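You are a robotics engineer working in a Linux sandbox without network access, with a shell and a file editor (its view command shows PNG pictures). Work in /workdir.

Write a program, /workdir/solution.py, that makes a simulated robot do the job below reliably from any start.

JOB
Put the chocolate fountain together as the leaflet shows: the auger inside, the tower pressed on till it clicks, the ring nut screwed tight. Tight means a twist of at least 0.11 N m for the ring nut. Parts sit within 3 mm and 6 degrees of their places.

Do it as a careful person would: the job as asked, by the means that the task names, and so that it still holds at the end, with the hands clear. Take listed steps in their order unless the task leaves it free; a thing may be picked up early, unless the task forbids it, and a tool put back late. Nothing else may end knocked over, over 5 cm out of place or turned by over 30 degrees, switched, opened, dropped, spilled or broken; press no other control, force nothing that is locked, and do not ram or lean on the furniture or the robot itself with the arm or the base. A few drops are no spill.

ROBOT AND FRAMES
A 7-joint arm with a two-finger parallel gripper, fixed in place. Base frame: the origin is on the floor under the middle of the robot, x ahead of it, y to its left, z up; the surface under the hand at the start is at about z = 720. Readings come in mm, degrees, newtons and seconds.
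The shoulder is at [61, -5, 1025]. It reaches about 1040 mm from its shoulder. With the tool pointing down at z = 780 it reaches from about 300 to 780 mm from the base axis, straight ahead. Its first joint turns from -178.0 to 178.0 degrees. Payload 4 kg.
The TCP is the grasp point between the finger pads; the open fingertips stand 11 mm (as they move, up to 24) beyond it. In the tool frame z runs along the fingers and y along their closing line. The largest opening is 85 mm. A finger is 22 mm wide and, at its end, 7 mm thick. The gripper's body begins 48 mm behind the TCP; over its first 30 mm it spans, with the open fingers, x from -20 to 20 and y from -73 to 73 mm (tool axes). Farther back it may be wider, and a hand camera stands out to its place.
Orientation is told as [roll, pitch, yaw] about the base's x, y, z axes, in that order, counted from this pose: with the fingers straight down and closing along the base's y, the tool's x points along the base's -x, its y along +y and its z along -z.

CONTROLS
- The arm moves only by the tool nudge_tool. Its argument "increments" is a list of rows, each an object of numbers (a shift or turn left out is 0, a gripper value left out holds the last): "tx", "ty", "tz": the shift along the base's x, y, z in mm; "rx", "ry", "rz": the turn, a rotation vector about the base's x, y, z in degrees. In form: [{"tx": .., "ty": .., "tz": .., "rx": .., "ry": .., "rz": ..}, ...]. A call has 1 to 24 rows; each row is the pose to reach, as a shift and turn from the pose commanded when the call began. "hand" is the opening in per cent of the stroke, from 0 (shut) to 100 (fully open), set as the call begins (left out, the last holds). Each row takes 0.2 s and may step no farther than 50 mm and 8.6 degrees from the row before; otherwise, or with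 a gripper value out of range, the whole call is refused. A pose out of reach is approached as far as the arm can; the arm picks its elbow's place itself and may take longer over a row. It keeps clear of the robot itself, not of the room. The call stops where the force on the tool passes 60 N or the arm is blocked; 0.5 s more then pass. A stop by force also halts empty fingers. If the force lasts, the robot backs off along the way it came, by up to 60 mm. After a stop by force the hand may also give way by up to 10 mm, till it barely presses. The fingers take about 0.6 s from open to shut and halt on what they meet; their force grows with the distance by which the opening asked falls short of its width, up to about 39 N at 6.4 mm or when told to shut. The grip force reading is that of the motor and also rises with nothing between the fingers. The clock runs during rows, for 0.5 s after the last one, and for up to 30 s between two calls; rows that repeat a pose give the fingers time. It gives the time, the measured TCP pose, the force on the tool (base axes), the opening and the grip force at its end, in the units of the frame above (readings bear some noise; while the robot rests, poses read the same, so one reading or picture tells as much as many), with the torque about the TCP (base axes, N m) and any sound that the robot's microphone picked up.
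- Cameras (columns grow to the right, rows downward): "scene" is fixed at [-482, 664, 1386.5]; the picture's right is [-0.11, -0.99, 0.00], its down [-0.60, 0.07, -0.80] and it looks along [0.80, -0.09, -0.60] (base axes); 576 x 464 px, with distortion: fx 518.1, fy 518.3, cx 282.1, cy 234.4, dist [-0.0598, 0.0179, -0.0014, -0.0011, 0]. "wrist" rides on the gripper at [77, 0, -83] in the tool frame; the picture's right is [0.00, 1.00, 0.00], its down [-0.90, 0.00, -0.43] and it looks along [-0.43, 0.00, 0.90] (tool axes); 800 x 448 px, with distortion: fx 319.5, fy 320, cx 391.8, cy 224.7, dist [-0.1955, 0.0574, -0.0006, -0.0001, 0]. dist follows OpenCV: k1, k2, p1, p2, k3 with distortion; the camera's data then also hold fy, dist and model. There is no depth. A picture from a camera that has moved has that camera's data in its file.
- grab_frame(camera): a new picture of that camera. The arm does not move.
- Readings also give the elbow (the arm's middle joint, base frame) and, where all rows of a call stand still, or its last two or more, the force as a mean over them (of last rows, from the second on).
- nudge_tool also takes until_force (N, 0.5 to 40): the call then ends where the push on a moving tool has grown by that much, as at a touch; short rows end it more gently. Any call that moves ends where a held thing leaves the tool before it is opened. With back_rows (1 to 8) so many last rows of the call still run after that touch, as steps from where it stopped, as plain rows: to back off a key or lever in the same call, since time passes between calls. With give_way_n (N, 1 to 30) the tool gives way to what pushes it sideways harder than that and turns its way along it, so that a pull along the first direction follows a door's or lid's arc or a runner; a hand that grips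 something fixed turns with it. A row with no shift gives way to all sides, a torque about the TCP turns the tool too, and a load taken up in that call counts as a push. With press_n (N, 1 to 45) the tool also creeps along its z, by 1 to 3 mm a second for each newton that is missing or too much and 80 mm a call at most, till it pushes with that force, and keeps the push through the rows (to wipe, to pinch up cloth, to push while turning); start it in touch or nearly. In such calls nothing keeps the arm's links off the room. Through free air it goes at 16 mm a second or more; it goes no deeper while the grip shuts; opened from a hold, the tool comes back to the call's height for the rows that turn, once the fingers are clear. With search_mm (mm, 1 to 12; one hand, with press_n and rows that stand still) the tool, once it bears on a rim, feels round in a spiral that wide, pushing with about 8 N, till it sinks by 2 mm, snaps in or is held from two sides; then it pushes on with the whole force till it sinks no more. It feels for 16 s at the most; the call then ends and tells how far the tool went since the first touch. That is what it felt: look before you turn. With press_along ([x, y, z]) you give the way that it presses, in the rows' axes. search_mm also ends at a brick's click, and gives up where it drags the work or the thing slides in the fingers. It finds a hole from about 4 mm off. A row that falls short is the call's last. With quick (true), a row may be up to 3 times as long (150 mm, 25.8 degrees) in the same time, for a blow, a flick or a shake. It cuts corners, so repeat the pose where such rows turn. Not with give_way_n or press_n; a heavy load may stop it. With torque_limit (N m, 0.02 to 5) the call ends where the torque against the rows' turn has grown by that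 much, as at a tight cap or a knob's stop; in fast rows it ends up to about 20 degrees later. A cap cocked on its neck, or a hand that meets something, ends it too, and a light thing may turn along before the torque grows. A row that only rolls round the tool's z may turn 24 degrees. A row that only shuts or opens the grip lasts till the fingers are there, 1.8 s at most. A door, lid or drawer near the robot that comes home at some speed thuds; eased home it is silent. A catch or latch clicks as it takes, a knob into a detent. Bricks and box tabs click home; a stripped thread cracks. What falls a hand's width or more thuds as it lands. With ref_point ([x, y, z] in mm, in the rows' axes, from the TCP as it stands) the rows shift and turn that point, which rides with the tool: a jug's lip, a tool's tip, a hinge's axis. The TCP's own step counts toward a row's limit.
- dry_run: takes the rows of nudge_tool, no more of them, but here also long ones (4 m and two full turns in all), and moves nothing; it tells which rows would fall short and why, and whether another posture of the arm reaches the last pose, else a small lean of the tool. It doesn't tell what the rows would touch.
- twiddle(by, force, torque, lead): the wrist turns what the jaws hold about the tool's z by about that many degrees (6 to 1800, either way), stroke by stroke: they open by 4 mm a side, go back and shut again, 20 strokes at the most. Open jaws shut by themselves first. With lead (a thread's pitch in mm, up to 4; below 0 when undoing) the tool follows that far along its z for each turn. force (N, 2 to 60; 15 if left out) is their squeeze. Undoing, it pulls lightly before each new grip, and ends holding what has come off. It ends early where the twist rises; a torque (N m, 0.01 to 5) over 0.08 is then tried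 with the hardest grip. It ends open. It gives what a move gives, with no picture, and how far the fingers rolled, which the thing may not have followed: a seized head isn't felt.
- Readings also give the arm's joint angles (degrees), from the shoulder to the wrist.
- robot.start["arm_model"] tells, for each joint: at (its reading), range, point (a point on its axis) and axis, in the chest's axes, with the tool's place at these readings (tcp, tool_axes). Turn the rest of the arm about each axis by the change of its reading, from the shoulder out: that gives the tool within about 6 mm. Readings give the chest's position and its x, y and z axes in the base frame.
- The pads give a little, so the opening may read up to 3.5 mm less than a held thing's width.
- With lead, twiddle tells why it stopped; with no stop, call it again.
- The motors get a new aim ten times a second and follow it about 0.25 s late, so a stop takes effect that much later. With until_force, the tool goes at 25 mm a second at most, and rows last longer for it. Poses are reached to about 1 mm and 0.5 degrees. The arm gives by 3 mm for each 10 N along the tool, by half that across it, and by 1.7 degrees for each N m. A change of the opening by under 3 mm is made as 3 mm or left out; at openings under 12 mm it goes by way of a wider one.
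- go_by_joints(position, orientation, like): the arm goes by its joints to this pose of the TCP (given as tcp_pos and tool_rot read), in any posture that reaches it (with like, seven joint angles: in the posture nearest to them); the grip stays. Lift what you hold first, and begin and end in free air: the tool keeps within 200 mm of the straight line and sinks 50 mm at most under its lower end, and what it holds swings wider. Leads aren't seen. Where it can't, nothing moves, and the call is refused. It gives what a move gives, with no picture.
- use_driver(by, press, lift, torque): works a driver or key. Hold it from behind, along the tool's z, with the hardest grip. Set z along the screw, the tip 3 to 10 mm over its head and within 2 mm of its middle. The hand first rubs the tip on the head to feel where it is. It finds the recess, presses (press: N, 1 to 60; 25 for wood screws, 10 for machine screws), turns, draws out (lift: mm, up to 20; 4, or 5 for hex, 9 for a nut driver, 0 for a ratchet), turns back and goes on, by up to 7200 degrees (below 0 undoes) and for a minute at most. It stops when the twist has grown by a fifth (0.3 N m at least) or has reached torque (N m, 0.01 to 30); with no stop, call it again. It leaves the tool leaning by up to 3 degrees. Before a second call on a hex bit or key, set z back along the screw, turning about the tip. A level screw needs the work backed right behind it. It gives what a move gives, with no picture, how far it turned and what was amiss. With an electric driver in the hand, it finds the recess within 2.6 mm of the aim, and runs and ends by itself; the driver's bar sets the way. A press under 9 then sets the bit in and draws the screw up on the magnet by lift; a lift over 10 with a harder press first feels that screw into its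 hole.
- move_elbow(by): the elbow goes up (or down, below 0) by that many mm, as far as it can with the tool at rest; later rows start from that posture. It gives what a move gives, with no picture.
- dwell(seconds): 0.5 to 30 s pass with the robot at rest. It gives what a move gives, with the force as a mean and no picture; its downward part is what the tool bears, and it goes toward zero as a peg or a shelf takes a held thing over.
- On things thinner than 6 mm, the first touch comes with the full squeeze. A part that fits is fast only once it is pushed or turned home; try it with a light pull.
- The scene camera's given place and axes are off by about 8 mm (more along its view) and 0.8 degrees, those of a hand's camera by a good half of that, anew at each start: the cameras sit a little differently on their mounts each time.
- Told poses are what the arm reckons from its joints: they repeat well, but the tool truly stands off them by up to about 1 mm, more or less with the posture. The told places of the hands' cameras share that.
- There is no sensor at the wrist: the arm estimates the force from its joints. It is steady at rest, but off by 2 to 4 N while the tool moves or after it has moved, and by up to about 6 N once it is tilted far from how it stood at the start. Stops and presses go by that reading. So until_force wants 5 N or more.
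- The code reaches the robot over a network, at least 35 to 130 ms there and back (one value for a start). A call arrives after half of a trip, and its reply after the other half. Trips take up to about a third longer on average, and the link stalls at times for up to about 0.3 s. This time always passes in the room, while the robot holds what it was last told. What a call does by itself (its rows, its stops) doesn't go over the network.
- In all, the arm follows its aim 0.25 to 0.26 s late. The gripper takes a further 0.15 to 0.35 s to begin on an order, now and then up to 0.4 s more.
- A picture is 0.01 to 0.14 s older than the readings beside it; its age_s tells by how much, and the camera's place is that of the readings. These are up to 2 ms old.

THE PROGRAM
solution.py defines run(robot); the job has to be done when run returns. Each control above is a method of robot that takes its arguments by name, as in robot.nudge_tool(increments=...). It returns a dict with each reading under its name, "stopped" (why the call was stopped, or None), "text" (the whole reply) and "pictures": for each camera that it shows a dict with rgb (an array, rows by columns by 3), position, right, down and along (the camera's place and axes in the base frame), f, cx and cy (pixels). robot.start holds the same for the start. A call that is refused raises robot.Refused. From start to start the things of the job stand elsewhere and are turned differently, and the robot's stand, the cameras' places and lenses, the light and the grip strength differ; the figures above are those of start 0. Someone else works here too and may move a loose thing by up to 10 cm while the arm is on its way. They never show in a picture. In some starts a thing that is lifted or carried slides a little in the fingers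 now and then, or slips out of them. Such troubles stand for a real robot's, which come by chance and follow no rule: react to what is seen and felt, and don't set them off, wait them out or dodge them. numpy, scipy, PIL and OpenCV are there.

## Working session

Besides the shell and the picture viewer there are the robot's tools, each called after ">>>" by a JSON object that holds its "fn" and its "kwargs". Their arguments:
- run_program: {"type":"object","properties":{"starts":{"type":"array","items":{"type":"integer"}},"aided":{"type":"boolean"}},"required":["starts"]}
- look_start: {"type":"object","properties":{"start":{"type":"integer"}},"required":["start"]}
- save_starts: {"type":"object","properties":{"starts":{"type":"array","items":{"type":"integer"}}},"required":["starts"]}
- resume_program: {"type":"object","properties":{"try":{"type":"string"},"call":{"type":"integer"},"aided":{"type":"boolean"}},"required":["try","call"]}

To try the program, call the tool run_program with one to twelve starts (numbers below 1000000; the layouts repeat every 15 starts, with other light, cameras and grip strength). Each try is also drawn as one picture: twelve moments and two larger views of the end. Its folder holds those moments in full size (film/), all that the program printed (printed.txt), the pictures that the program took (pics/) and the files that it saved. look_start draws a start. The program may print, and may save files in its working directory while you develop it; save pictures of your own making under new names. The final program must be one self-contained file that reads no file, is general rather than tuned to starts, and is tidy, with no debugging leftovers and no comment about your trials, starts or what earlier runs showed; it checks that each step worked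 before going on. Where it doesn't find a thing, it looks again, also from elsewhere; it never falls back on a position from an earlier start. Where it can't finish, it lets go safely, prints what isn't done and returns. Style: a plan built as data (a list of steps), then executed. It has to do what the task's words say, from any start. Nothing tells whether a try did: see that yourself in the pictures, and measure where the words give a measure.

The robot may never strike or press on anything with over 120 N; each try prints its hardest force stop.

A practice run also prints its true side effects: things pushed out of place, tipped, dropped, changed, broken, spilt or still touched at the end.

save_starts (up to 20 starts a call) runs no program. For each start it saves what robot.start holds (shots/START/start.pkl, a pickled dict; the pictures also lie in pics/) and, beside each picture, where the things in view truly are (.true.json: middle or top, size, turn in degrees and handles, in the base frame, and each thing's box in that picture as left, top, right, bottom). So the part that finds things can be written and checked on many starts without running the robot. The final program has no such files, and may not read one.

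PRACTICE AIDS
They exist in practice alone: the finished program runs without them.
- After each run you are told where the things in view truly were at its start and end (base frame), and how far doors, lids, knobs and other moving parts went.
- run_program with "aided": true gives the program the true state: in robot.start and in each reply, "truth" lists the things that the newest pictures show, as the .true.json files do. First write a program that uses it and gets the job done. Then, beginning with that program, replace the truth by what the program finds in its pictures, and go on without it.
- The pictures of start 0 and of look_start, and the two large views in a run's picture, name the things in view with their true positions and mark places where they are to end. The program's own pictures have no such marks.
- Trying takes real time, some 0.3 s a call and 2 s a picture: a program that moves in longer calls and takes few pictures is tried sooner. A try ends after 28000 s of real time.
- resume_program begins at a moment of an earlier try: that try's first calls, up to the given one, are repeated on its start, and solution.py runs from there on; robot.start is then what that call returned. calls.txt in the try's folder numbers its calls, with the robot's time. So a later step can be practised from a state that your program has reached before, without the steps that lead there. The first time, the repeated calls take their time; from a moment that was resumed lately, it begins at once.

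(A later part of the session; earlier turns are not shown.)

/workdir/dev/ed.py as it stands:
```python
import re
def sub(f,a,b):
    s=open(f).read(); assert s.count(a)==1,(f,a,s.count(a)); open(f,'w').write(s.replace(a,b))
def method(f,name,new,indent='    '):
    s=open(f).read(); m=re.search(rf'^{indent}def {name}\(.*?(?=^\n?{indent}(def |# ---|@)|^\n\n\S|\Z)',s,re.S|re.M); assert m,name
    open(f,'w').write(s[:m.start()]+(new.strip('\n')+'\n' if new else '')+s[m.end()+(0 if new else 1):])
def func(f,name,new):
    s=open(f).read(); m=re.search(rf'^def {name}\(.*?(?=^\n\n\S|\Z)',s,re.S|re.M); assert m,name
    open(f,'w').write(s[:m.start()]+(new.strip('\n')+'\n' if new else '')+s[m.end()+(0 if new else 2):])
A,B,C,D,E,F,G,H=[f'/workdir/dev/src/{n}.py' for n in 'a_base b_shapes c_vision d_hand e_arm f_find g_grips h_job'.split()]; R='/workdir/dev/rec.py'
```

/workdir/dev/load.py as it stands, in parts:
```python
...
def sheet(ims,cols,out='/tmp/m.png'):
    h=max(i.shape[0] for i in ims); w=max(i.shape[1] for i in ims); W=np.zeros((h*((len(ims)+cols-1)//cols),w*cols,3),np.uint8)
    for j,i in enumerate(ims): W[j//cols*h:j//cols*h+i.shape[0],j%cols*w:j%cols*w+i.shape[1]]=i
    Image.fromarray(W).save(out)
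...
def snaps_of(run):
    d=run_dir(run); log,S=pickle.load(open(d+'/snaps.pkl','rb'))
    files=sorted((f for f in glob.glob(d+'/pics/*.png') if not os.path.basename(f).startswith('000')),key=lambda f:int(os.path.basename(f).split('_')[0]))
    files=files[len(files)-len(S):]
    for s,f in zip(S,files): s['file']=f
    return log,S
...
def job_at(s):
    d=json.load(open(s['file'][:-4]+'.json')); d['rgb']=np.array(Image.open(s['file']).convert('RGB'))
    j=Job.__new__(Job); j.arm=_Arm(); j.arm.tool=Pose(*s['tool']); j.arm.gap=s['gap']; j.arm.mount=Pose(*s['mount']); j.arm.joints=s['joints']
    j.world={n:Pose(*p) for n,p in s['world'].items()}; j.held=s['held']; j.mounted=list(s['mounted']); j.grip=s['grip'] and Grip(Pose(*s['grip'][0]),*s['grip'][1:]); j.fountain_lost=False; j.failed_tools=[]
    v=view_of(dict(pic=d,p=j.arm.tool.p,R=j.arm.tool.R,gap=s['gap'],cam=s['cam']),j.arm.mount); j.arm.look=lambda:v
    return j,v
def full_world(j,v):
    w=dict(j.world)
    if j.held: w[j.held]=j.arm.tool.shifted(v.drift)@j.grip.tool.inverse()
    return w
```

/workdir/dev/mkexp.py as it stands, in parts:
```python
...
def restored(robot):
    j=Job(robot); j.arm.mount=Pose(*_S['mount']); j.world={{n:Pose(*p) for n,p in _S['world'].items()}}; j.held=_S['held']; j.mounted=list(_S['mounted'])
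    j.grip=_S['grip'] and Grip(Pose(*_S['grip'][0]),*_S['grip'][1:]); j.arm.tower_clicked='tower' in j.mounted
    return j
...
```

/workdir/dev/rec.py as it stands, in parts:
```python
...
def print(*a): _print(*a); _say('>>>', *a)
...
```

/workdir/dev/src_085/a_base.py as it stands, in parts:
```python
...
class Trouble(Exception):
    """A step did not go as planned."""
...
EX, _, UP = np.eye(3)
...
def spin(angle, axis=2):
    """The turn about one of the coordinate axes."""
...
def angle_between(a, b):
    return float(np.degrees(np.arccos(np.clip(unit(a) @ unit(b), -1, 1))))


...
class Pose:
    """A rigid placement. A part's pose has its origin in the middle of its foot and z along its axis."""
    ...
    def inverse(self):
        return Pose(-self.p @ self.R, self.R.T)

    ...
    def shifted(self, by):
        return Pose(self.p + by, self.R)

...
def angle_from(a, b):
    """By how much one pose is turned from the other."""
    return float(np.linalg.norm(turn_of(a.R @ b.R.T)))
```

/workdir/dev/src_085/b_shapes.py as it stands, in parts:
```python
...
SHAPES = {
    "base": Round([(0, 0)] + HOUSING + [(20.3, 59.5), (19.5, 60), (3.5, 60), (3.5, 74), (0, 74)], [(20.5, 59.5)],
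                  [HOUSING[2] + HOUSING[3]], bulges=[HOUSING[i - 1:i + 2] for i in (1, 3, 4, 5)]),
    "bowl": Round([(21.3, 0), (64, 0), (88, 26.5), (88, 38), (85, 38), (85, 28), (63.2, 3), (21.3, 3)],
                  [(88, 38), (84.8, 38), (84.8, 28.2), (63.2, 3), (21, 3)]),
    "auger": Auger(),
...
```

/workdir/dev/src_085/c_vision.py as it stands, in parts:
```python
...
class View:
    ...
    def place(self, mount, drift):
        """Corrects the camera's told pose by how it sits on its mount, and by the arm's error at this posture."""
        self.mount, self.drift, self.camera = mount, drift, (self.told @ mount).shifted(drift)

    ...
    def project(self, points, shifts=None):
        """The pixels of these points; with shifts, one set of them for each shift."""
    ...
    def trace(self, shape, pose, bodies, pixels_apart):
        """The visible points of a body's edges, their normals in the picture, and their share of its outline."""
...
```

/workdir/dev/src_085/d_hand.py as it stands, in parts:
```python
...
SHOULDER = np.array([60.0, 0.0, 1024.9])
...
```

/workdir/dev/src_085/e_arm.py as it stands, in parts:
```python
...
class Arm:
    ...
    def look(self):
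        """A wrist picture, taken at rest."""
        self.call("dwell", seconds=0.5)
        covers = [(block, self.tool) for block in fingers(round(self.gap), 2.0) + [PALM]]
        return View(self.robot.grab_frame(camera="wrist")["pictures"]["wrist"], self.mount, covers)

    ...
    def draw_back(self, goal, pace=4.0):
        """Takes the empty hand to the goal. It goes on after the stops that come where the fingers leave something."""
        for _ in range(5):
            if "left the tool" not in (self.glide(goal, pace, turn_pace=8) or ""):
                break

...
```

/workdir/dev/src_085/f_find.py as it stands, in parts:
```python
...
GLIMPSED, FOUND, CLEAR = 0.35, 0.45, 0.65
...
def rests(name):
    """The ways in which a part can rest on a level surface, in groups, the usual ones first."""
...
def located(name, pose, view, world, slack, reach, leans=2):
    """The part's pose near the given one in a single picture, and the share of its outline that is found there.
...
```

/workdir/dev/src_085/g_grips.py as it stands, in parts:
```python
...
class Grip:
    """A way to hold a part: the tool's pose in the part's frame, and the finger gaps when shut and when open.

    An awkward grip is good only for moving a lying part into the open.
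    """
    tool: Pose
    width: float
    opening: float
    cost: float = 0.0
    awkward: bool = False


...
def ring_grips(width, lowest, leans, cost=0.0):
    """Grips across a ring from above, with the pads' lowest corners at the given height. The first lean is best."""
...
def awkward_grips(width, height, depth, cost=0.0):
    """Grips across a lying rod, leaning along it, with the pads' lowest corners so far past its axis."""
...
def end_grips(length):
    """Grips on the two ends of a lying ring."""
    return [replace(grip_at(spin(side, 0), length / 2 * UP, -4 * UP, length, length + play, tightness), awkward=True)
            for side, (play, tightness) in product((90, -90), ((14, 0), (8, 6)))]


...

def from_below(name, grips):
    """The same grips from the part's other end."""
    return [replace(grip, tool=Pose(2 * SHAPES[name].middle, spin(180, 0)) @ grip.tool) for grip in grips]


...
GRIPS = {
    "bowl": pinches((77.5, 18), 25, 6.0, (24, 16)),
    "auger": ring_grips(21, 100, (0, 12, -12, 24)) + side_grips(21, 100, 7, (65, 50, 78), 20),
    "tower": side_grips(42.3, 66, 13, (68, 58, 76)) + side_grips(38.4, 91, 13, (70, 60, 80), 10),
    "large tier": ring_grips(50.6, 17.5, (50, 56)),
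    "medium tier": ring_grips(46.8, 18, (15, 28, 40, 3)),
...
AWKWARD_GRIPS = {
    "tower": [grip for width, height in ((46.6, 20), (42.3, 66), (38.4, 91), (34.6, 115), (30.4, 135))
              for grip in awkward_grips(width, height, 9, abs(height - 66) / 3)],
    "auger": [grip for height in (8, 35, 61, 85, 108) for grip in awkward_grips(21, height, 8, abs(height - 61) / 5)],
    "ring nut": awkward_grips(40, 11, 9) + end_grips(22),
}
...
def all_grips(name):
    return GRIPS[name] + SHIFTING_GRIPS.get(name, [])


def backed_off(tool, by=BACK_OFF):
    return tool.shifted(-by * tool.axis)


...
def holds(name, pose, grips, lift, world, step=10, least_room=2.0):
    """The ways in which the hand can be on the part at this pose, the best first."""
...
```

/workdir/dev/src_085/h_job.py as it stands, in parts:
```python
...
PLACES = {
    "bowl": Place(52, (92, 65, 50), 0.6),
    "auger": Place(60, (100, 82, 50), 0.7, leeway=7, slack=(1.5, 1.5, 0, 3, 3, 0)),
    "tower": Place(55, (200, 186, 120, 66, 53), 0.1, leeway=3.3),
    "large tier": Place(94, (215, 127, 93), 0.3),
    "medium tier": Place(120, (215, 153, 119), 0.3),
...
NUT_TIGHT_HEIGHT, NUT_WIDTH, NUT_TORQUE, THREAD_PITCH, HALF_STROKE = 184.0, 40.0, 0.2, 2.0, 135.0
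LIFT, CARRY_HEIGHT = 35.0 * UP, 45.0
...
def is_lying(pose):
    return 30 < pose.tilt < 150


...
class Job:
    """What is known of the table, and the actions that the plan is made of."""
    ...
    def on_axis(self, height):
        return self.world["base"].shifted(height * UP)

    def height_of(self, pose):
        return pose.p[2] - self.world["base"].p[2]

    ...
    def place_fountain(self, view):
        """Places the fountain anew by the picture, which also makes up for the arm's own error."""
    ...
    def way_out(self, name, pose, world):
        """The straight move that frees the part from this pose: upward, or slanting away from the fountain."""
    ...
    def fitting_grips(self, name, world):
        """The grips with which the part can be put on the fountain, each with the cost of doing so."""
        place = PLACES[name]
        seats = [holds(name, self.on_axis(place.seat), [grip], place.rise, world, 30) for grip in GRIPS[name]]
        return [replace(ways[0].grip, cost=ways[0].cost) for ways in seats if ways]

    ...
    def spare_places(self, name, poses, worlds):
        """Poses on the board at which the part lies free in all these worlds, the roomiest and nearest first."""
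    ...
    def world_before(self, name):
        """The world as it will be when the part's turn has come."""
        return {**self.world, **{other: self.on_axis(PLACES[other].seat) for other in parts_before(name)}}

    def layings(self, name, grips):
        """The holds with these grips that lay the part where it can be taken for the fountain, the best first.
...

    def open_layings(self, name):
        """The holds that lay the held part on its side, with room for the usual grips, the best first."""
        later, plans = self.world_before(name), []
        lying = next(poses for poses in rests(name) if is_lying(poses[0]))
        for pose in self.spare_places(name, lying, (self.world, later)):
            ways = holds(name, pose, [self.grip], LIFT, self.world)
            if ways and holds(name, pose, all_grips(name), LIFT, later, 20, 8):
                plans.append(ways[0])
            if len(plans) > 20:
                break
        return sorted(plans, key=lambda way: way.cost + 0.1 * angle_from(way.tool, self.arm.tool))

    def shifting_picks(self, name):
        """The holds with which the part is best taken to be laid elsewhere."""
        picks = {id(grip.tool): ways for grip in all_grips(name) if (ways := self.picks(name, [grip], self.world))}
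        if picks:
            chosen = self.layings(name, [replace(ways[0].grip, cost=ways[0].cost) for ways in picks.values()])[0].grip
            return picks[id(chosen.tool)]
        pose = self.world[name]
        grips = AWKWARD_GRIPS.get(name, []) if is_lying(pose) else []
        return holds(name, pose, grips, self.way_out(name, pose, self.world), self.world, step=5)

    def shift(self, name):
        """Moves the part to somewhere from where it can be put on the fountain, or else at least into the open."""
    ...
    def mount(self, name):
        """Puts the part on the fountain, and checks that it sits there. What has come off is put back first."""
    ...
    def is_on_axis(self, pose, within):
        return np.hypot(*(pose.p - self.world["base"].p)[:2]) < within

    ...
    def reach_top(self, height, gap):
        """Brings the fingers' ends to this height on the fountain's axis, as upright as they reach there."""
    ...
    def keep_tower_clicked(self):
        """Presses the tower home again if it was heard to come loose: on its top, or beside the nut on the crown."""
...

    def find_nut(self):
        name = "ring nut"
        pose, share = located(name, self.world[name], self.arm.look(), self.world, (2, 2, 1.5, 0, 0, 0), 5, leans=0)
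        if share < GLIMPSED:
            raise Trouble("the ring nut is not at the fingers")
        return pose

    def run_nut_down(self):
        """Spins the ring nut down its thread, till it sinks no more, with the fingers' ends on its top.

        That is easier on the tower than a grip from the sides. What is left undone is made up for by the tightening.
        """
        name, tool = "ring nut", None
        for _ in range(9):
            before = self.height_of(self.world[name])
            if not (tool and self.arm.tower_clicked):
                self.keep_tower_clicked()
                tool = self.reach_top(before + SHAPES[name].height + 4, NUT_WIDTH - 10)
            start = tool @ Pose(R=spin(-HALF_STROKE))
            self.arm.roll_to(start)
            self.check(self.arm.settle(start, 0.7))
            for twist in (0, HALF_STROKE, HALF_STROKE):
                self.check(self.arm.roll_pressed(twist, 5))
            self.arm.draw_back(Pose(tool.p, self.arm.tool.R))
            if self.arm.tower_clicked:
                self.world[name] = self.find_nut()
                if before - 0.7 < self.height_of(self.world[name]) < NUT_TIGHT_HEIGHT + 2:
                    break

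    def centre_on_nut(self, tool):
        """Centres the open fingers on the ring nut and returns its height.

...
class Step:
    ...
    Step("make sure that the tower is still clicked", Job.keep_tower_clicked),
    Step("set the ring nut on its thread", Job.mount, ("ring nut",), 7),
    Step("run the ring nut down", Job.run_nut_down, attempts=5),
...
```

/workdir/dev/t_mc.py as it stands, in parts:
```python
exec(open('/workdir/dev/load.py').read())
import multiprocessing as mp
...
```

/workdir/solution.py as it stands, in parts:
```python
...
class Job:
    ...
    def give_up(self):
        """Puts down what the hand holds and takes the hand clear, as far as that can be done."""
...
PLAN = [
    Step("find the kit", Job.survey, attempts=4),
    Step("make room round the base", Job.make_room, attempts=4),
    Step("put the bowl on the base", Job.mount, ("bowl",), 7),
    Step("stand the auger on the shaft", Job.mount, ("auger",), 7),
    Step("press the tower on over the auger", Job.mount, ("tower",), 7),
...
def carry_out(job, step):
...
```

```bash
cd /workdir; sed -n 150,226p dev/src/b_shapes.py; sed -n 70,175p dev/src/f_find.py; cat dev/load.py
```

```text
        lengths = [np.linalg.norm(np.diff(self.corners, axis=k), axis=-1).max() for k in range(3)]
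        shares = grid(*[np.linspace(0, 1, int(length / spacing) + 2) for length in lengths])
        shares = shares[(shares % 1 == 0).any(1)]
        self.skin = np.einsum("ni,nj,nk,ijkd->nd", *[np.c_[1 - share, share] for share in shares.T], self.corners)

    def distance(self, points):
        return (points @ self.planes[:, :3].T + self.planes[:, 3]).max(-1)

    def edges(self, eye, spacing):
        points, tangents = [], []
        for a, b in self.lines:
            count = int(np.linalg.norm(b - a) / (3 * spacing)) + 1
            points.append(a + (b - a) * ((np.arange(count) + 0.5) / count)[:, None])
            tangents.append(np.tile(unit(b - a), (count, 1)))
        return np.vstack(points), np.vstack(tangents)

    def hides(self, points, eye):
        here = points @ self.planes[:, :3].T + self.planes[:, 3] + 0.3
        there = eye @ self.planes[:, :3].T + self.planes[:, 3] + 0.3
        crossing = here / np.where(here == there, -1e-9, here - there)
        enters = np.where(there < here, crossing, 0).max(1)
        leaves = np.where(there < here, 1, crossing).min(1)
        return np.maximum(enters, 0) < np.minimum(leaves, 1)


def face(x0, x1, y0, y1, z):
    return [(x0, y0, z), (x0, y1, z), (x1, y0, z), (x1, y1, z)]


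def border(corners):
    return [(corners[i], corners[j]) for i, j in ((0, 1), (1, 3), (3, 2), (2, 0))]


def leaflet_shape():
    """A card that leans back on its stand. The origin is under the middle of its front edge."""
    def on_card(across, up):
        return up * np.sin(np.radians(30)), across, up * np.cos(np.radians(30))

    back, _, top = on_card(0, 305)
    card = [on_card(across, up) for up in (0, 305) for across in (-210, 210)]
    return Block(face(0, 193, -210, 210, 0), face(back, back + 3, -210, 210, top), border(card), 30)


def tier_shape(radius, bore):
    collar, bend = bore + 3.75, 0.75 * radius
    section = [(bore, 13), (bend - 1, 8), (radius - 2, 0), (radius, 2), (bend, 11), (collar, 17), (collar, 27),
               (bore, 27)]
    rims = [(bore, 27), (collar, 27), (bend, 11), (radius, 2), (bore + 0.2, 13)]
    return Round(section, rims, soles=[(radius - 2, 0)])


BOARD_TOP = face(-150, 150, -320, 320, 0)
HOUSING = [(64, 0), (69.9, 6), (70.6, 10), (64, 44), (62.8, 49), (60.6, 52), (20.3, 52)]
TOWER_STEPS = [(25.5, 0, 6), (23.3, 6, 52), (21.3, 52, 78), (19.3, 78, 104), (17.3, 104, 126), (15.2, 126, 146)]

SHAPES = {
    "base": Round([(0, 0)] + HOUSING + [(20.3, 59.5), (19.5, 60), (3.5, 60), (3.5, 74), (0, 74)], [(20.5, 59.5)],
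                  [HOUSING[2] + HOUSING[3]], bulges=[HOUSING[i - 1:i + 2] for i in (1, 3, 4, 5)]),
    "bowl": Round([(21.3, 0), (64, 0), (88, 26.5), (88, 38), (85, 38), (85, 28), (63.2, 3), (21.3, 3)],
                  [(88, 38), (84.8, 38), (84.8, 28.2), (63.2, 3), (21, 3)]),
    "auger": Auger(),
    "rough auger": RoughAuger(),
    "tower": Round([(12, 8), (20.5, 6), (22, 0)] + [(r, z) for r, *ends in TOWER_STEPS for z in ends] + [(12, 146)],
                   [(25.5, 0), (15.2, 146), (12, 146)], [(r, z0, r, z1) for r, z0, z1 in TOWER_STEPS],
                   [(r, z) for r, _, z in TOWER_STEPS[:-1]]),
    "large tier": tier_shape(66, 21.75),
    "medium tier": tier_shape(53, 19.75),
    "small tier": tier_shape(41, 17.75),
    "crown": Round([(16, 0), (27, 0), (28.5, 4), (28.5, 10), (25.5, 10), (24.5, 3), (16, 3)],
                   [(16, 3), (25.5, 10), (28.5, 10)]),
    "ring nut": Round([(16, 0), (20, 0), (20, 22), (16, 22)], [(20, 22), (16, 22), (20, 0), (16, 0)],
                      [(20, 0, 20, 22)]),
    "peg": Round([(0, 0), (10, 0), (10, 14), (0, 14)], [(10, 14)]),
    "pin": Round([(0, 0), (3, 0), (3, 12), (0, 12)], [(3, 12)]),
    "board": Block(face(-150, 150, -320, 320, -6), BOARD_TOP, border(BOARD_TOP), 100),
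    "leaflet": leaflet_shape(),
}
def find_leaflet(views, world):
    behind = world["board"] @ Pose([250, 0, TABLE_Z - BOARD_Z])
    guess = best_of("leaflet", [behind @ Pose(R=spin(angle)) for angle in steps_within(24, 1.5)],
                    grid(steps_within(80, 3), steps_within(130, 4), [0]) @ behind.R.T, views[:2], world)
    return fit({**world, "leaflet": guess}, {"leaflet": FLAT}, views, reach=4)["leaflet"]


def resting(name, axes):
    """The part with these axes, its lowest point at the origin's height and its middle over the origin."""
    shape = SHAPES[name]
    lowest = (shape.section @ [-np.hypot(*axes[2, :2]), axes[2, 2]]).min()
    return Pose(-lowest * UP - axes @ shape.middle * [1, 1, 0], axes)


def rests(name):
    """The ways in which a part can rest on a level surface, in groups, the usual ones first."""
    def lying(tilt, step):
        return [resting(name, spin(heading) @ spin(tilt, 1)) for heading in range(0, 360, step)]

    standing, inverted = lying(0, 360), lying(180, 360)
    return {"tower": [lying(94, 5), standing + inverted], "auger": [standing, lying(90, 6)],
            "ring nut": [standing, lying(90, 15)]}.get(name, [standing, inverted])


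def attitudes(name):
    """The part leaning every way. The ring nut's two ends are alike."""
    step, most = np.degrees(9 / SHAPES[name].reach), 90 if name == "ring nut" else 180
    return [resting(name, spin(heading) @ spin(tilt, 1)) for tilt in np.linspace(0, most, int(most / step) + 2)
            for heading in np.linspace(0, 360, int(360 * np.sin(np.radians(tilt)) / step) + 2)[1:]]


class Ground:
    """What a part comes to rest on: the table, the board and, as a map of their heights, the named bodies."""

    CELL, SIZE = 2.0, 1200

    def __init__(self, world, names=()):
        self.board, self.map = world["board"], np.zeros((self.SIZE, self.SIZE), np.float32)
        self.corner = self.board.p - self.CELL * self.SIZE / 2
        for name in names:
            shape, pose = SHAPES[name], world[name]
            points = grid(*[steps_within(shape.reach, self.CELL)] * 3) + pose.outer(shape.middle)
            points = points[shape.distance(pose.inner(points)) < 0.5]
            columns, rows, _ = ((points - self.corner) / self.CELL).round().astype(int).clip(0, self.SIZE - 1).T
            np.maximum.at(self.map, (rows, columns), points[:, 2])

    def landings(self, skin, places):
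        """The places at the heights where a part with this skin lands. Off the board's edge it sinks to the table."""
        outside = (np.abs(self.board.inner(places)[:, :2]) - BOARD_TOP[-1][:2]).max(1)
        heights = sample(self.map, (skin + places[:, None] - self.corner)[..., :2] / self.CELL) - skin[:, 2]
        return np.c_[places[:, :2], np.maximum(heights.max(1), np.interp(outside, [0, 20], [BOARD_Z, TABLE_Z]))]


def tiles_by_clutter(views, world, span):
    """Squares of the table out to span from the board's middle, those first that show most that isn't known yet."""
    tiles = world["board"].outer(grid(np.arange(-170, 340, TILE), steps_within(span, TILE), [0]))
    points = (tiles[:, None] + square(24, 12) + 10 * UP).reshape(-1, 3)
    seen = np.array([view.sees(points, bodies_of(world)) for view in views]).reshape(len(views), len(tiles), -1)
    outlines = [view.wiped(bodies_of(world, ["board", "pin"]), 0.9).outline for view in views]
    clutter = [sample(cv2.GaussianBlur(np.linalg.norm(outline, axis=2), None, 5), view.project(points))
               for view, outline in zip(views, outlines)]
    clutter = (np.reshape(clutter, seen.shape) * seen).sum(0) / (seen.sum(0) + 0.5)
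    clutter *= world["board"].inner(points)[:, 0].reshape(clutter.shape) > -160
    return tiles[np.argsort(-np.sort(clutter)[:, -4:].mean(1))]


def leanings(name, pose, count=2):
    """The pose, and the part leant a little to all sides about its middle."""
    middle, step = pose.outer(SHAPES[name].middle), np.degrees(2.2 / SHAPES[name].reach)
    return [pose.turned(turn(pose.R @ lean), middle) for lean in square(count, 1) * step]


def above_ground(name, pose, board):
    """The pose, raised where the part would reach into the board or the table."""
    skin = pose.outer(SHAPES[name].skin)
    over_board = (np.abs(board.inner(skin)[:, :2]) < np.subtract(BOARD_TOP[-1][:2], 4)).all(1)
    return pose.shifted(max((np.where(over_board, BOARD_Z, TABLE_Z) - skin[:, 2]).max() - 1, 0) * UP)


def refined(name, guess, views, world):
    """The guess fitted to the pictures, and how sure it is that the part is there."""
    views = sorted(views, key=lambda view: -view.trace(SHAPES[name], guess, bodies_of(world, [name]), 5)[2]
                   / np.linalg.norm(view.camera.p - guess.p))
    shifts = grid(steps_within(6, 1), steps_within(6, 1), (-2.5, 0, 2.5))
    guess = best_of(name, leanings(name, guess), shifts, views[:3], world)
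    if name == "auger" and guess.tilt > 45:
        screwed = [guess @ SHAPES[name].screwed(angle) for angle in steps_within(1080, 20)]
        guess = best_of(name, screwed, np.zeros((1, 3)), views[:3], world)
    pose = fit({**world, name: guess}, {name: LOOSE}, views)[name]
    share, in_view = support(name, pose, views, world)
    return above_ground(name, pose, world["board"]), share * min(in_view / 0.5, 1)


def located(name, pose, view, world, slack, reach, leans=2):
    """The part's pose near the given one in a single picture, and the share of its outline that is found there.

    Where the given pose doesn't fit well, the part is sought within reach of it. A slack that allows no turn
    about z is meant along the part's own axes.
    """
    def fitted(start):
        found = fit({**world, name: start}, {name: slack}, [view], reach=3.5, axes=axes)[name]
        return found, support(name, found, [view], world)[0]

    axes = np.eye(3) if slack[5] else pose.R
    best, best_share = fitted(pose)
    if best_share < CLEAR:
import glob,pickle,sys,time
for _f in sorted(glob.glob('/workdir/dev/src/*.py')): exec(compile(open(_f).read(),_f,'exec'))
from PIL import Image
np.set_printoptions(suppress=True,precision=2,linewidth=200)
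def log_of(run): return pickle.load(open(glob.glob(f'/workdir/runs/{run}*')[0]+'/log.pkl','rb'))
def view_of(l,mount=Pose()):
    tool=Pose(l['p'],l['R']); cov=[(b,tool) for b in fingers(round(l.get('gap',85)),2.0)+[PALM]] if l.get('cam','wrist')=='wrist' else []
    v=View(l['pic'],mount if l.get('cam','wrist')=='wrist' else Pose(),cov); v.rgb=l['pic']['rgb']; v.tool=tool; return v
def overlay(v,world,names=None,k=1.0,box=None,dot=1):
    x0,y0,x1,y1=box or (0,0,*v.size); M=np.array([[k,0,-k*x0],[0,k,-k*y0]],float)
    im=cv2.warpAffine(v.rgb,M,(int(k*(x1-x0)),int(k*(y1-y0))),flags=cv2.INTER_CUBIC)
    for n in names or world:
        P,N,s=v.trace(SHAPES[n],world[n],bodies_of(world,[n]),4)
        for u in v.project(P)@M[:,:2].T+M[:,2]: cv2.circle(im,tuple(np.round(u*8).astype(int)),8*dot-3,(0,80,255),-1,cv2.LINE_AA,3)
    return im
def zoom(v,world,n,size=420,names=None):
    P,N,s=v.trace(SHAPES[n],world[n],[],4)
    if len(P)==0: return np.zeros((size,size,3),np.uint8)
    uv=v.project(P); c=(uv.min(0)+uv.max(0))/2; h=(uv.max(0)-uv.min(0)).max()/2+10
    im=overlay(v,world,names or [n],size/2/h,(c[0]-h,c[1]-h,c[0]+h,c[1]+h)); return cv2.resize(im,(size,size))
def sheet(ims,cols,out='/tmp/m.png'):
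    h=max(i.shape[0] for i in ims); w=max(i.shape[1] for i in ims); W=np.zeros((h*((len(ims)+cols-1)//cols),w*cols,3),np.uint8)
    for j,i in enumerate(ims): W[j//cols*h:j//cols*h+i.shape[0],j%cols*w:j%cols*w+i.shape[1]]=i
    Image.fromarray(W).save(out)
TRUE={'fountain base':'base','fountain bowl':'bowl','fountain tower':'tower','chocolate fountain kit board':'board','chocolate fountain leaflet':'leaflet'}
DEBUG=False
def rec_of(run): return pickle.load(open(sorted(glob.glob(f'/workdir/runs/*{run}'))[-1]+'/rec.pkl','rb'))
def shots_of(rec):
    out=[]; truth={}
    for i,(n,kw,r) in enumerate(rec):
        if isinstance(r,str): continue
        if 'tcp_pos' in r: last=r
        for t in r.get('truth') or []: truth[TRUE.get(t['name'],t['name'])]=t
        if n=='grab_frame':
            R=Rotation.from_euler('xyz',last['tool_rot'],degrees=True).as_matrix()@TOOL_DOWN
            out.append(dict(i=i,cam=kw['camera'],pic=r['pictures'][kw['camera']],p=np.array(last['tcp_pos']),R=R,gap=last['finger_gap'],truth=dict(truth)))
    return out
import json,os
def run_dir(run): return sorted(glob.glob(f'/workdir/runs/*{run}*' if run[0]!='s' else f'/workdir/runs/*{run}'))[-1]
def snaps_of(run):
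    d=run_dir(run); log,S=pickle.load(open(d+'/snaps.pkl','rb'))
    files=sorted((f for f in glob.glob(d+'/pics/*.png') if not os.path.basename(f).startswith('000')),key=lambda f:int(os.path.basename(f).split('_')[0]))
    files=files[len(files)-len(S):]
    for s,f in zip(S,files): s['file']=f
    return log,S
class _Arm: pass
def job_at(s):
    d=json.load(open(s['file'][:-4]+'.json')); d['rgb']=np.array(Image.open(s['file']).convert('RGB'))
    j=Job.__new__(Job); j.arm=_Arm(); j.arm.tool=Pose(*s['tool']); j.arm.gap=s['gap']; j.arm.mount=Pose(*s['mount']); j.arm.joints=s['joints']
    j.world={n:Pose(*p) for n,p in s['world'].items()}; j.held=s['held']; j.mounted=list(s['mounted']); j.grip=s['grip'] and Grip(Pose(*s['grip'][0]),*s['grip'][1:]); j.fountain_lost=False; j.failed_tools=[]
    v=view_of(dict(pic=d,p=j.arm.tool.p,R=j.arm.tool.R,gap=s['gap'],cam=s['cam']),j.arm.mount); j.arm.look=lambda:v
    return j,v
def full_world(j,v):
    w=dict(j.world)
    if j.held: w[j.held]=j.arm.tool.shifted(v.drift)@j.grip.tool.inverse()
    return w
```

```bash
cd /workdir; ls runs/087_start11/pics | sed -n '1,6p'; python3 - <<'E'
import glob,cv2,numpy as np
f=sorted(glob.glob('runs/087_start11/pics/*wrist.png'))
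print(len(f),f[:3])
E
```

```text
000_scene.json
000_scene.png
000_wrist.json
000_wrist.png
001_scene.json
001_scene.png
346 ['runs/087_start11/pics/000_wrist.png', 'runs/087_start11/pics/007_wrist.png', 'runs/087_start11/pics/011_wrist.png']
```

```bash
cd /workdir; cat > /tmp/nut.py <<'E'
exec(open('/workdir/dev/load.py').read())
log,S=snaps_of('087_start11')
ims=[]
for k in (77,78,83,84,85,86,99,120):
    j,v=job_at(S[k]); w=full_world(j,v)
    if 'ring nut' not in w:
        w['ring nut']=j.on_axis(184)
    P,N,s=v.trace(SHAPES['ring nut'],w['ring nut'],[],4)
    uv=v.project(P); c=(uv.min(0)+uv.max(0))/2; h=(uv.max(0)-uv.min(0)).max()/2+14
    x0,y0=c-h; kk=330/2/h
    M=np.array([[kk,0,-kk*x0],[0,kk,-kk*y0]],float)
    im=cv2.warpAffine(v.rgb,M,(330,330),flags=cv2.INTER_CUBIC)
    cv2.putText(im,f"{k} tilt {S[k]['truth']['ring nut']['tilt']}",(5,20),0,0.6,(255,0,0),2)
    ims.append(im)
sheet(ims,4)
E
python3 /tmp/nut.py
```

```text
(no output)
```

View /tmp/m.png

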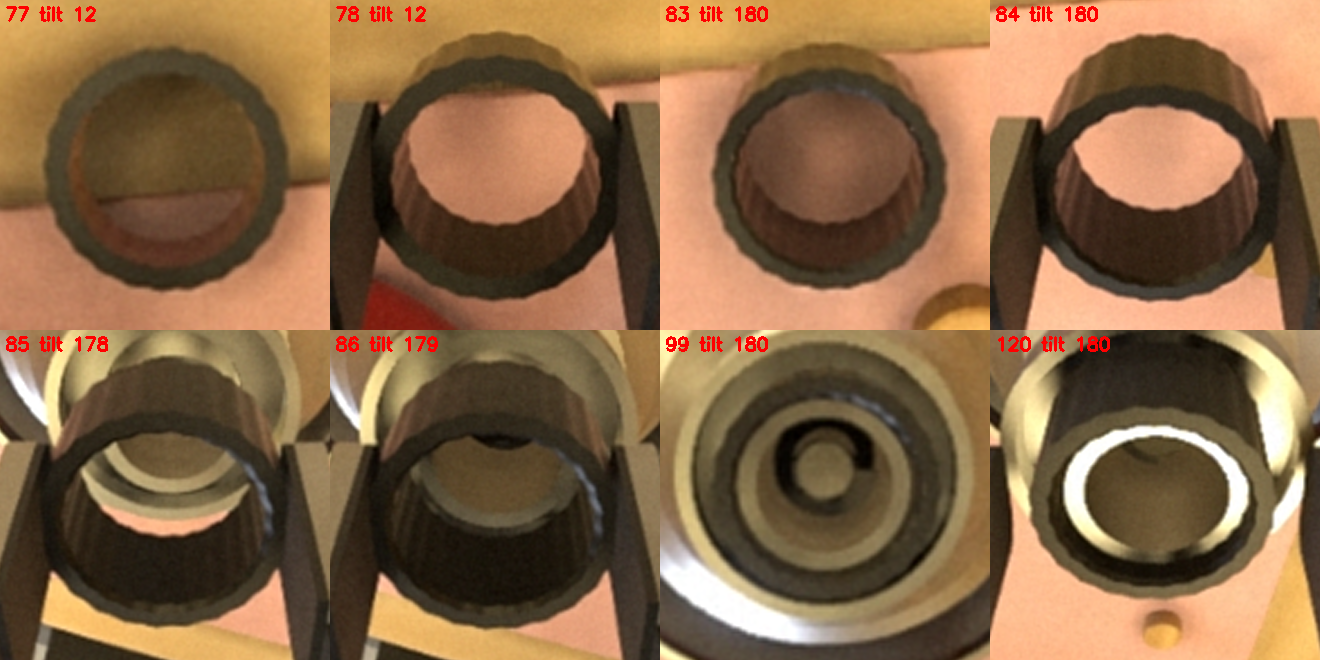

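```bash
cd /workdir
sed -n 175,190p dev/src/f_find.py
cat > dev/t_nut.py <<'E'
exec(open('/workdir/dev/load.py').read())
from multiprocessing import Pool
def one(run):
    out=[]
    try: log,S=snaps_of(run)
    except Exception as e: return out
    first=True
    for k,s in enumerate(S):
        if 'ring nut' not in s['mounted'] or s['cam']!='wrist' or k>135: continue
        j,v=job_at(s); t=s['truth'].get('ring nut')
        if not j.is_on_axis(j.arm.tool,15) or j.height_of(j.arm.tool)>255 or not t: continue
        name='ring nut'
        if abs(s['gap']-30)<3 and j.height_of(j.arm.tool)>240: 
            try: j.place_fountain(v)
            except Trouble: pass
        res=[]
        for h in (184,187,190):
            p,sh=located(name,j.on_axis(h),v,j.world,(2,2,1.5,0,0,0),5,leans=0)
            res.append((round(sh,2),round(j.height_of(p),1)))
        out.append((run,k,round(s['gap']),round(j.height_of(j.arm.tool)),t['centre'][2]-11-726,t['tilt'],max(res),res))
    return out
runs=[os.path.basename(d) for d in sorted(glob.glob('/workdir/runs/072*')+glob.glob('/workdir/runs/087*'))]
with Pool(8) as P: R=[r for o in P.map(one,runs) for r in o]
pickle.dump(R,open('/tmp/nutres.pkl','wb'))
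import collections
G=collections.defaultdict(list)
for r in R: G[(abs(r[2]-30)<3, r[3]>240, r[4])].append((r[6][1],r[6][0]))
for k in sorted(G):
    a=np.array(G[k]); print('gap30' if k[0] else 'other','hover' if k[1] else 'low',k[2],len(a),'h',a[:,0].min(),np.median(a[:,0]),a[:,0].max(),'share',a[:,1].min(),np.median(a[:,1]))
E
nproc; time OMP_NUM_THREADS=1 python3 dev/t_nut.py
```

```text
    if best_share < CLEAR:
        sight = pose.outer(SHAPES[name].middle) - view.camera.p
        step = 3 * np.linalg.norm(sight) / view.focal[0]
        depths = steps_within(reach, step * np.linalg.norm(sight) / SHAPES[name].reach) if slack[2] else [0]
        shifts = grid(steps_within(reach, step), steps_within(reach, step), depths)
        shifts = shifts @ (swing(UP, sight) if slack[2] else axes).T
        poses, soft = leanings(name, pose, leans), view.softened(1.5)
        scores = np.array([scan(name, start, shifts, [soft], world) for start in poses])
        for which in np.argsort(-scores.max(1))[:3]:
            found, share = fitted(poses[which].shifted(shifts[scores[which].argmax()]))
            if share > best_share + 0.04:
                best, best_share = found, share
    return best, best_share


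def best_on_tiles(name, poses, tiles, step, ground, rough_views, views, world):
2
other low 184.0 105 h 182.6 183.5 184.5 share 0.52 0.75
gap30 low 184.0 25 h 182.9 183.4 184.4 share 0.64 0.8
gap30 low 185.0 11 h 183.4 184.3 185.3 share 0.66 0.8
gap30 low 186.0 12 h 184.6 185.5 185.8 share 0.64 0.78
gap30 low 187.0 5 h 185.8 186.4 187.0 share 0.69 0.81
gap30 low 188.0 11 h 186.2 187.1 187.9 share 0.64 0.77
gap30 low 189.0 12 h 187.8 188.35000000000002 188.6 share 0.63 0.775
gap30 low 190.0 2 h 188.9 189.4 189.9 share 0.65 0.685
gap30 low 191.0 1 h 186.6 186.6 186.6 share 0.37 0.37
real	0m51.869s
user	1m37.013s
sys	0m4.096s
```

```bash
cd /workdir; python3 - <<'E'
exec(open('dev/ed.py').read())
method(H,'find_nut','''
    def find_nut(self):
        """The ring nut's pose as seen from just above it, at any height from the crown to the start of its thread."""
        name, view = "ring nut", self.arm.look()
        guesses = [self.world[name].shifted((height - self.height_of(self.world[name])) * UP)
                   for height in np.linspace(NUT_TIGHT_HEIGHT, PLACES[name].seat, 3)]
        pose, share = max((located(name, guess, view, self.world, (2, 2, 1.5, 0, 0, 0), 5, leans=0)
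                           for guess in guesses), key=lambda found: found[1])
        if share < GLIMPSED:
            raise Trouble("the ring nut is not at the fingers")
        return pose

    def reach_nut(self):
        """Brings the fingers' ends to just over the ring nut's top."""
        return self.reach_top(self.height_of(self.world["ring nut"]) + SHAPES["ring nut"].height + 4, NUT_WIDTH - 10)

    def start_nut(self):
        """Sets the ring nut on its thread. Its ends look alike, but upside down it slides past, and is turned over."""
        name = "ring nut"
        if name not in self.mounted:
            self.mount(name)
        self.keep_tower_clicked()
        self.reach_nut()
        self.world[name] = self.find_nut()
        if self.height_of(self.world[name]) < NUT_TIGHT_HEIGHT + 2:
            self.mounted.remove(name)
            self.world[name] = turned_over(name).inverse() if False else self.world[name] @ turned_over(name)
            self.arm.draw_back(backed_off(self.arm.tool, 30))
            self.shift(name)
            raise Trouble("the ring nut was upside down")
'''.replace("turned_over(name).inverse() if False else ",""))
sub(H,'''                tool = self.reach_top(before + SHAPES[name].height + 4, NUT_WIDTH - 10)
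''','''                tool = self.reach_nut()
''')
sub(H,'''Step("set the ring nut on its thread", Job.mount, ("ring nut",), 7)''','''Step("set the ring nut on its thread", Job.start_nut, attempts=12)''')
func(G,'from_below','''
def turned_over(name):
    """The change of pose that stands the part on its other end, in the same place."""
    return Pose(2 * SHAPES[name].middle, spin(180, 0))


def from_below(name, grips):
    """The same grips from the part's other end."""
    return [replace(grip, tool=turned_over(name) @ grip.tool) for grip in grips]
''')
sub(G,'''"ring nut": awkward_grips(40, 11, 9) + end_grips(22),''','''"ring nut": awkward_grips(40, 11, 9) + end_grips(22) + [
        replace(grip, awkward=True) for grip in from_below("ring nut", ring_grips(40, 9, (42, 32, 52), 20))],''')
sub(G,"An awkward grip is good only for moving a lying part into the open.","An awkward grip is good only for laying a part on its side in the open.")
sub(H,"grips = AWKWARD_GRIPS.get(name, []) if is_lying(pose) else []","grips = AWKWARD_GRIPS.get(name, []) if pose.tilt > 30 else []")
E
cat dev/mkexp.py dev/x_rest.py; cat dev/mkd.sh dev/drops.py
cat > /tmp/flip.py <<'E'
exec(open('/workdir/dev/load.py').read())
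import random
for run in sorted(glob.glob('/workdir/runs/072*')):
    run=os.path.basename(run); log,S=snaps_of(run)
    k=next(k for k,s in enumerate(S) if 'ring nut' in s['mounted'])
    j,v=job_at(S[k]); name='ring nut'; j.mounted.remove(name); j.world[name]=j.on_axis(184)@turned_over(name)
    t=time.time()
    picks=j.shifting_picks(name)
    print(run,'base dist %.0f'%np.hypot(*(j.world['base'].p-SHOULDER)[:2]),len(picks),[(round(p.cost),round(angle_between(p.tool.axis,-UP)),p.grip.awkward) for p in picks[:2]],j.way_out(name,j.world[name],j.world),end=' ')
    if picks:
        j.held,j.grip=name,picks[0].grip; del j.world[name]
        ways=j.open_layings(name) if j.grip.awkward else j.layings(name,[j.grip])
        print('lay',len(ways),[(round(p.cost),round(angle_between(p.tool.axis,-UP))) for p in ways[:2]],end=' ')
        if ways:
            pose=ways[0].tool@j.grip.tool.inverse(); j.world[name]=pose; j.held=None
            p2=j.picks(name,j.fitting_grips(name,j.world),j.world); print('again',len(p2),[(round(p.cost),round(angle_between(p.tool.axis,-UP))) for p in p2[:1]],end='')
    print(' %.0fs'%(time.time()-t))
E
python3 /tmp/flip.py
```

```text
# usage: mkexp.py RUN PICINDEX EXPFILE  -> solution.py that restores the job's state as at that picture; prints the call to resume from
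import sys,pickle,glob,base64
exec(open('/workdir/dev/load.py').read())
log,S=snaps_of(sys.argv[1]); s=dict(S[int(sys.argv[2])]); s.pop('truth')
src=''.join(open(f).read() for f in sorted(glob.glob('/workdir/dev/src/*.py')))
L=lambda x: [L(y) for y in x] if isinstance(x,(tuple,list)) else x.tolist() if hasattr(x,'tolist') else {k:L(v) for k,v in x.items()} if isinstance(x,dict) else x
src+=f'''
_S={L(s)!r}
def restored(robot):
    j=Job(robot); j.arm.mount=Pose(*_S['mount']); j.world={{n:Pose(*p) for n,p in _S['world'].items()}}; j.held=_S['held']; j.mounted=list(_S['mounted'])
    j.grip=_S['grip'] and Grip(Pose(*_S['grip'][0]),*_S['grip'][1:]); j.arm.tower_clicked='tower' in j.mounted
    return j
'''+open(sys.argv[3]).read()+open('/workdir/dev/rec.py').read()
open('/workdir/solution.py','w').write(src); compile(src,'x','exec'); print('resume',run_dir(sys.argv[1]),'call',s['i']-1)

def run(robot):
    job = restored(robot)
    for index, step in enumerate(PLAN[3:6]):
        if not carry_out(job, step):
            job.give_up(); print('Not done: ' + step.aim); return
    print('done')
# usage: mkd.sh "DROPS dict" STEPS SEED EARLY SPAN
cd /workdir; (cat dev/src/*.py dev/rec.py; echo "_DROPS, _STEPS, _SEED, _EARLY, _SPAN = $1, $2, ${3:-0}, ${4:-0.1}, ${5:-(0.2, 1.0)}"; cat dev/drops.py) > solution.py; python3 -m py_compile solution.py && wc -l solution.py

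# ---- practice: lets parts fall on the way, to exercise the recovery
_rng = None; _swing = Arm.swing; _ins = Job.insert; _carry = [False]; _lost = [0]
def _insert(s, n):
    _carry[0] = True
    try: return _ins(s, n)
    finally: _carry[0] = False
Job.insert = _insert
def _sw(s, posture):
    global _rng
    j = _JOB[0]
    if _rng is None: _rng = np.random.default_rng(int(_R.start['pictures']['wrist']['rgb'].sum()) + _SEED)
    if _carry[0] and j.held and _DROPS.get(j.held, 0) > 0:
        last = j.is_on_axis(tool_at(posture) @ j.grip.tool.inverse(), 12)
        if last or _rng.random() < _EARLY and (j.held != 'auger' or s.tool.p[2] > 0):
            _DROPS[j.held] -= 1; f = _rng.uniform(*_SPAN) if last else _rng.uniform(0.3, 1)
            _swing(s, s.joints + (posture - s.joints) * f)
            _say('DROP', j.held, j.held_pose().p - j.world['base'].p)
            s.set_gap(s.gap + 20); s.call('dwell', seconds=2)
            return 'the thing left the tool'
    return _swing(s, posture)
Arm.swing = _sw
class _Stop(Exception): pass
_fm = Job.find_missing
def _find(s):
    _fm(s)
    need = next((n for n in PLACES if n not in s.mounted), None)
    _say('TRUTH', {n: (t['centre'], t['tilt']) for n, t in _TRUTH.items() if n == need or n == 'auger' and need == 'tower'})
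    _lost[0] = _lost[0] + 1 if need not in s.world else 0
    if _lost[0] > 1 and s.mounted: raise _Stop('lost ' + need)
Job.find_missing = _find
PLAN[:] = PLAN[:_STEPS]
072_start2010 base dist 685 200 [(63, 42, True), (63, 42, True)] [ 0.  0. 35.] lay 21 [(23, 48), (26, 49)] again 0 [] 5s
072_start2011 base dist 605 240 [(63, 42, True), (63, 42, True)] [ 0.  0. 35.] lay 21 [(22, 48), (22, 48)] again 0 [] 6s
072_start2012 base dist 528 268 [(63, 42, True), (63, 42, True)] [ 0.  0. 35.] lay 21 [(23, 48), (22, 48)] again 0 [] 6s
072_start2013 base dist 707 188 [(63, 42, True), (63, 42, True)] [ 0.  0. 35.] lay 21 [(22, 48), (23, 48)] again 0 [] 6s
072_start2014 base dist 637 224 [(63, 42, True), (63, 42, True)] [ 0.  0. 35.] lay 21 [(27, 48), (24, 48)] again 0 [] 5s
072_start2015 base dist 542 262 [(63, 42, True), (63, 42, True)] [ 0.  0. 35.] lay 21 [(27, 48), (23, 48)] again 0 [] 6s
072_start2016 base dist 556 234 [(63, 42, True), (63, 42, True)] [ 0.  0. 35.] lay 21 [(25, 48), (26, 48)] again 0 [] 6s
072_start2017 base dist 644 222 [(63, 42, True), (63, 42, True)] [ 0.  0. 35.] lay 21 [(23, 48), (22, 48)] again 0 [] 5s
072_start2018 base dist 542 262 [(63, 42, True), (63, 42, True)] [ 0.  0. 35.] lay 21 [(27, 49), (22, 48)] again 0 [] 6s
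072_start2019 base dist 595 240 [(63, 42, True), (63, 42, True)] [ 0.  0. 35.] lay 21 [(22, 48), (22, 48)] again 0 [] 6s
072_start2020 base dist 606 240 [(63, 42, True), (63, 42, True)] [ 0.  0. 35.] lay 21 [(22, 48), (23, 48)] again 0 [] 5s
072_start2021 base dist 605 234 [(63, 42, True), (63, 42, True)] [ 0.  0. 35.] lay 21 [(22, 48), (22, 48)] again 0 [] 5s
```

```bash
cd /workdir; python3 - <<'E'
exec(open('dev/ed.py').read())
method(H,'open_layings','''
    def open_layings(self, name):
        """The holds that lay the held part on its side, with room for the usual grips, the best first.

        Best is a pose from which the part can go straight to the fountain.
        """
        later, plans = self.world_before(name), []
        lying, fitting = next(poses for poses in rests(name) if is_lying(poses[0])), self.fitting_grips(name, later)
        for pose in self.spare_places(name, lying, (self.world, later)):
            ways = holds(name, pose, [self.grip], LIFT, self.world)
            if ways and holds(name, pose, all_grips(name), LIFT, later, 20, 8):
                detour = 0 if holds(name, pose, fitting, LIFT, later) else 30
                plans.append(replace(ways[0], cost=ways[0].cost + detour))
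            if len(plans) > 20:
                break
        return sorted(plans, key=lambda way: way.cost + 0.1 * angle_from(way.tool, self.arm.tool))
''')
E
python3 /tmp/flip.py
```

```text
072_start2010 base dist 685 200 [(63, 42, True), (63, 42, True)] [ 0.  0. 35.] lay 21 [(53, 48), (56, 49)] again 0 [] 6s
072_start2011 base dist 605 240 [(63, 42, True), (63, 42, True)] [ 0.  0. 35.] lay 21 [(52, 48), (52, 48)] again 0 [] 6s
072_start2012 base dist 528 268 [(63, 42, True), (63, 42, True)] [ 0.  0. 35.] lay 21 [(53, 48), (52, 48)] again 0 [] 6s
072_start2013 base dist 707 188 [(63, 42, True), (63, 42, True)] [ 0.  0. 35.] lay 21 [(52, 48), (53, 48)] again 0 [] 5s
072_start2014 base dist 637 224 [(63, 42, True), (63, 42, True)] [ 0.  0. 35.] lay 21 [(57, 48), (54, 48)] again 0 [] 6s
072_start2015 base dist 542 262 [(63, 42, True), (63, 42, True)] [ 0.  0. 35.] lay 21 [(57, 48), (53, 48)] again 0 [] 6s
072_start2016 base dist 556 234 [(63, 42, True), (63, 42, True)] [ 0.  0. 35.] lay 21 [(55, 48), (56, 48)] again 0 [] 6s
072_start2017 base dist 644 222 [(63, 42, True), (63, 42, True)] [ 0.  0. 35.] lay 21 [(53, 48), (52, 48)] again 0 [] 6s
072_start2018 base dist 542 262 [(63, 42, True), (63, 42, True)] [ 0.  0. 35.] lay 21 [(57, 49), (52, 48)] again 0 [] 6s
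072_start2019 base dist 595 240 [(63, 42, True), (63, 42, True)] [ 0.  0. 35.] lay 21 [(52, 48), (52, 48)] again 0 [] 6s
072_start2020 base dist 606 240 [(63, 42, True), (63, 42, True)] [ 0.  0. 35.] lay 21 [(52, 48), (53, 48)] again 0 [] 5s
072_start2021 base dist 605 234 [(63, 42, True), (63, 42, True)] [ 0.  0. 35.] lay 21 [(52, 48), (52, 48)] again 0 [] 6s
```

```bash
cd /workdir; cat > /tmp/flip2.py <<'E'
exec(open('/workdir/dev/load.py').read())
run='072_start2011'; log,S=snaps_of(run)
k=next(k for k,s in enumerate(S) if 'ring nut' in s['mounted'])
j,v=job_at(S[k]); name='ring nut'; j.mounted.remove(name); del j.world[name]
fit_=j.fitting_grips(name,j.world)
print([(round(g.cost),round(angle_between(g.tool.axis,-UP)),g.opening) for g in fit_])
print([(round(g.cost),round(angle_between(g.tool.axis,-UP)),g.opening) for g in GRIPS[name]])
lying=rests(name)[1]
pl=j.spare_places(name,lying,[j.world])
for pose in pl[:8]:
    print(pose.p,pose.axis,[(round(angle_between(g.tool.axis,-UP)),len(holds(name,pose,[g],LIFT,j.world))) for g in all_grips(name)[::2]])
for g in GRIPS[name][8:]:
    print(len(holds(name,j.on_axis(190),[g],PLACES[name].rise,j.world,30)),len(holds(name,j.on_axis(190),[g],PLACES[name].rise,j.world,10)))
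E
python3 /tmp/flip2.py; sed -n 1,199p dev/src/d_hand.py | grep -n "def hand_turn" -A12
```

```text
[(20, 8, 56), (26, 8, 48), (22, 0, 56), (28, 0, 48), (24, 20, 56), (30, 20, 48), (29, 32, 56), (35, 32, 48)]
[(0, 8, 56), (6, 8, 48), (2, 0, 56), (8, 0, 48), (4, 20, 56), (10, 20, 48), (7, 32, 56), (13, 32, 48), (40, 70, 62), (46, 70, 52), (44, 55, 62), (50, 55, 52)]
[567.98 -40.25 746.  ] [1. 0. 0.] [(8, 0), (0, 0), (20, 0), (32, 0), (70, 5), (55, 0), (12, 0), (25, 0), (45, 0), (90, 7), (90, 6), (110, 5), (110, 5)]
[571.21 -48.03 746.  ] [0.71 0.71 0.  ] [(8, 0), (0, 0), (20, 0), (32, 0), (70, 5), (55, 3), (12, 0), (25, 0), (45, 0), (90, 7), (90, 6), (110, 5), (110, 5)]
[578.98 -51.25 746.  ] [0. 1. 0.] [(8, 0), (0, 0), (20, 0), (32, 0), (70, 5), (55, 1), (12, 0), (25, 0), (45, 0), (90, 7), (90, 7), (110, 5), (110, 5)]
[586.76 -48.03 746.  ] [-0.71  0.71  0.  ] [(8, 0), (0, 0), (20, 0), (32, 0), (70, 5), (55, 2), (12, 0), (25, 1), (45, 2), (90, 6), (90, 7), (110, 4), (110, 5)]
[589.98 -40.25 746.  ] [-1.  0.  0.] [(8, 0), (0, 0), (20, 0), (32, 0), (70, 5), (55, 2), (12, 0), (25, 0), (45, 0), (90, 6), (90, 7), (110, 3), (110, 5)]
[586.76 -32.47 746.  ] [-0.71 -0.71  0.  ] [(8, 0), (0, 0), (20, 0), (32, 0), (70, 5), (55, 3), (12, 0), (25, 2), (45, 3), (90, 6), (90, 7), (110, 4), (110, 5)]
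[578.98 -29.25 746.  ] [-0. -1.  0.] [(8, 0), (0, 0), (20, 0), (32, 0), (70, 5), (55, 3), (12, 0), (25, 3), (45, 3), (90, 7), (90, 7), (110, 4), (110, 5)]
[571.21 -32.47 746.  ] [ 0.71 -0.71  0.  ] [(8, 0), (0, 0), (20, 0), (32, 0), (70, 5), (55, 2), (12, 0), (25, 0), (45, 0), (90, 7), (90, 6), (110, 5), (110, 5)]
0 0
0 0
0 0
0 0
98:def hand_turn(heading, lean):
99-    """The tool's axes with its camera toward heading and its fingers leaning that way from straight down."""
100-    return spin(heading) @ spin(-lean, 1) @ spin(180, 0)
101-
102-
103-def distance_of(points, world, without=(), cap=40.0):
104-    """The least distance between the points and the world's bodies."""
105-    least = cap
106-    for shape, pose in bodies_of(world, without):
107-        offsets = points - pose.outer(shape.middle)
108-        near = np.einsum("pd,pd->p", offsets, offsets) < (shape.reach + max(least, 0)) ** 2
109-        if near.any():
110-            least = min(least, float(shape.distance(pose.inner(points[near])).min()))
```

```bash
cd /workdir; python3 - <<'E'
exec(open('dev/ed.py').read())
method(H,'open_layings','''
    def open_layings(self, name):
        """The holds that lay the held part on its side, with room for the usual grips, the best first."""
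        later, plans = self.world_before(name), []
        lying = next(poses for poses in rests(name) if is_lying(poses[0]))
        for pose in self.spare_places(name, lying, (self.world, later)):
            ways = holds(name, pose, [self.grip], LIFT, self.world)
            if ways and holds(name, pose, all_grips(name), LIFT, later, 20, 8):
                plans.append(ways[0])
            if len(plans) > 20:
                break
        return sorted(plans, key=lambda way: way.cost + 0.1 * angle_from(way.tool, self.arm.tool))
''')
E
cat > dev/x_flip.py <<'E'

def run(robot):
    job = restored(robot)
    job.world["ring nut"] = job.on_axis(190); job.mounted.append("ring nut")
    for index, step in enumerate(PLAN[11:]):
        if not carry_out(job, step):
            job.give_up(); print('Not done: ' + step.aim); return
    print('done')
E
python3 dev/mkexp.py 087_start9 82 dev/x_flip.py; cp solution.py /tmp/sol9.py;  python3 dev/mkexp.py 087_start11 99 dev/x_flip.py; grep -n "SEAT ring" runs/087_start9/log.txt
```

```text
resume /workdir/runs/087_start9 call 459
resume /workdir/runs/087_start11 call 558
127:[460 p82 770s]   SEAT ring nut ('[ 0.7  0.1 -0.6] 1.3deg', '0.50') ERR [-0.4  0.8  6.9] tilt 1/180 ERR [-1.   0.5  1.5] tilt 0/0
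```

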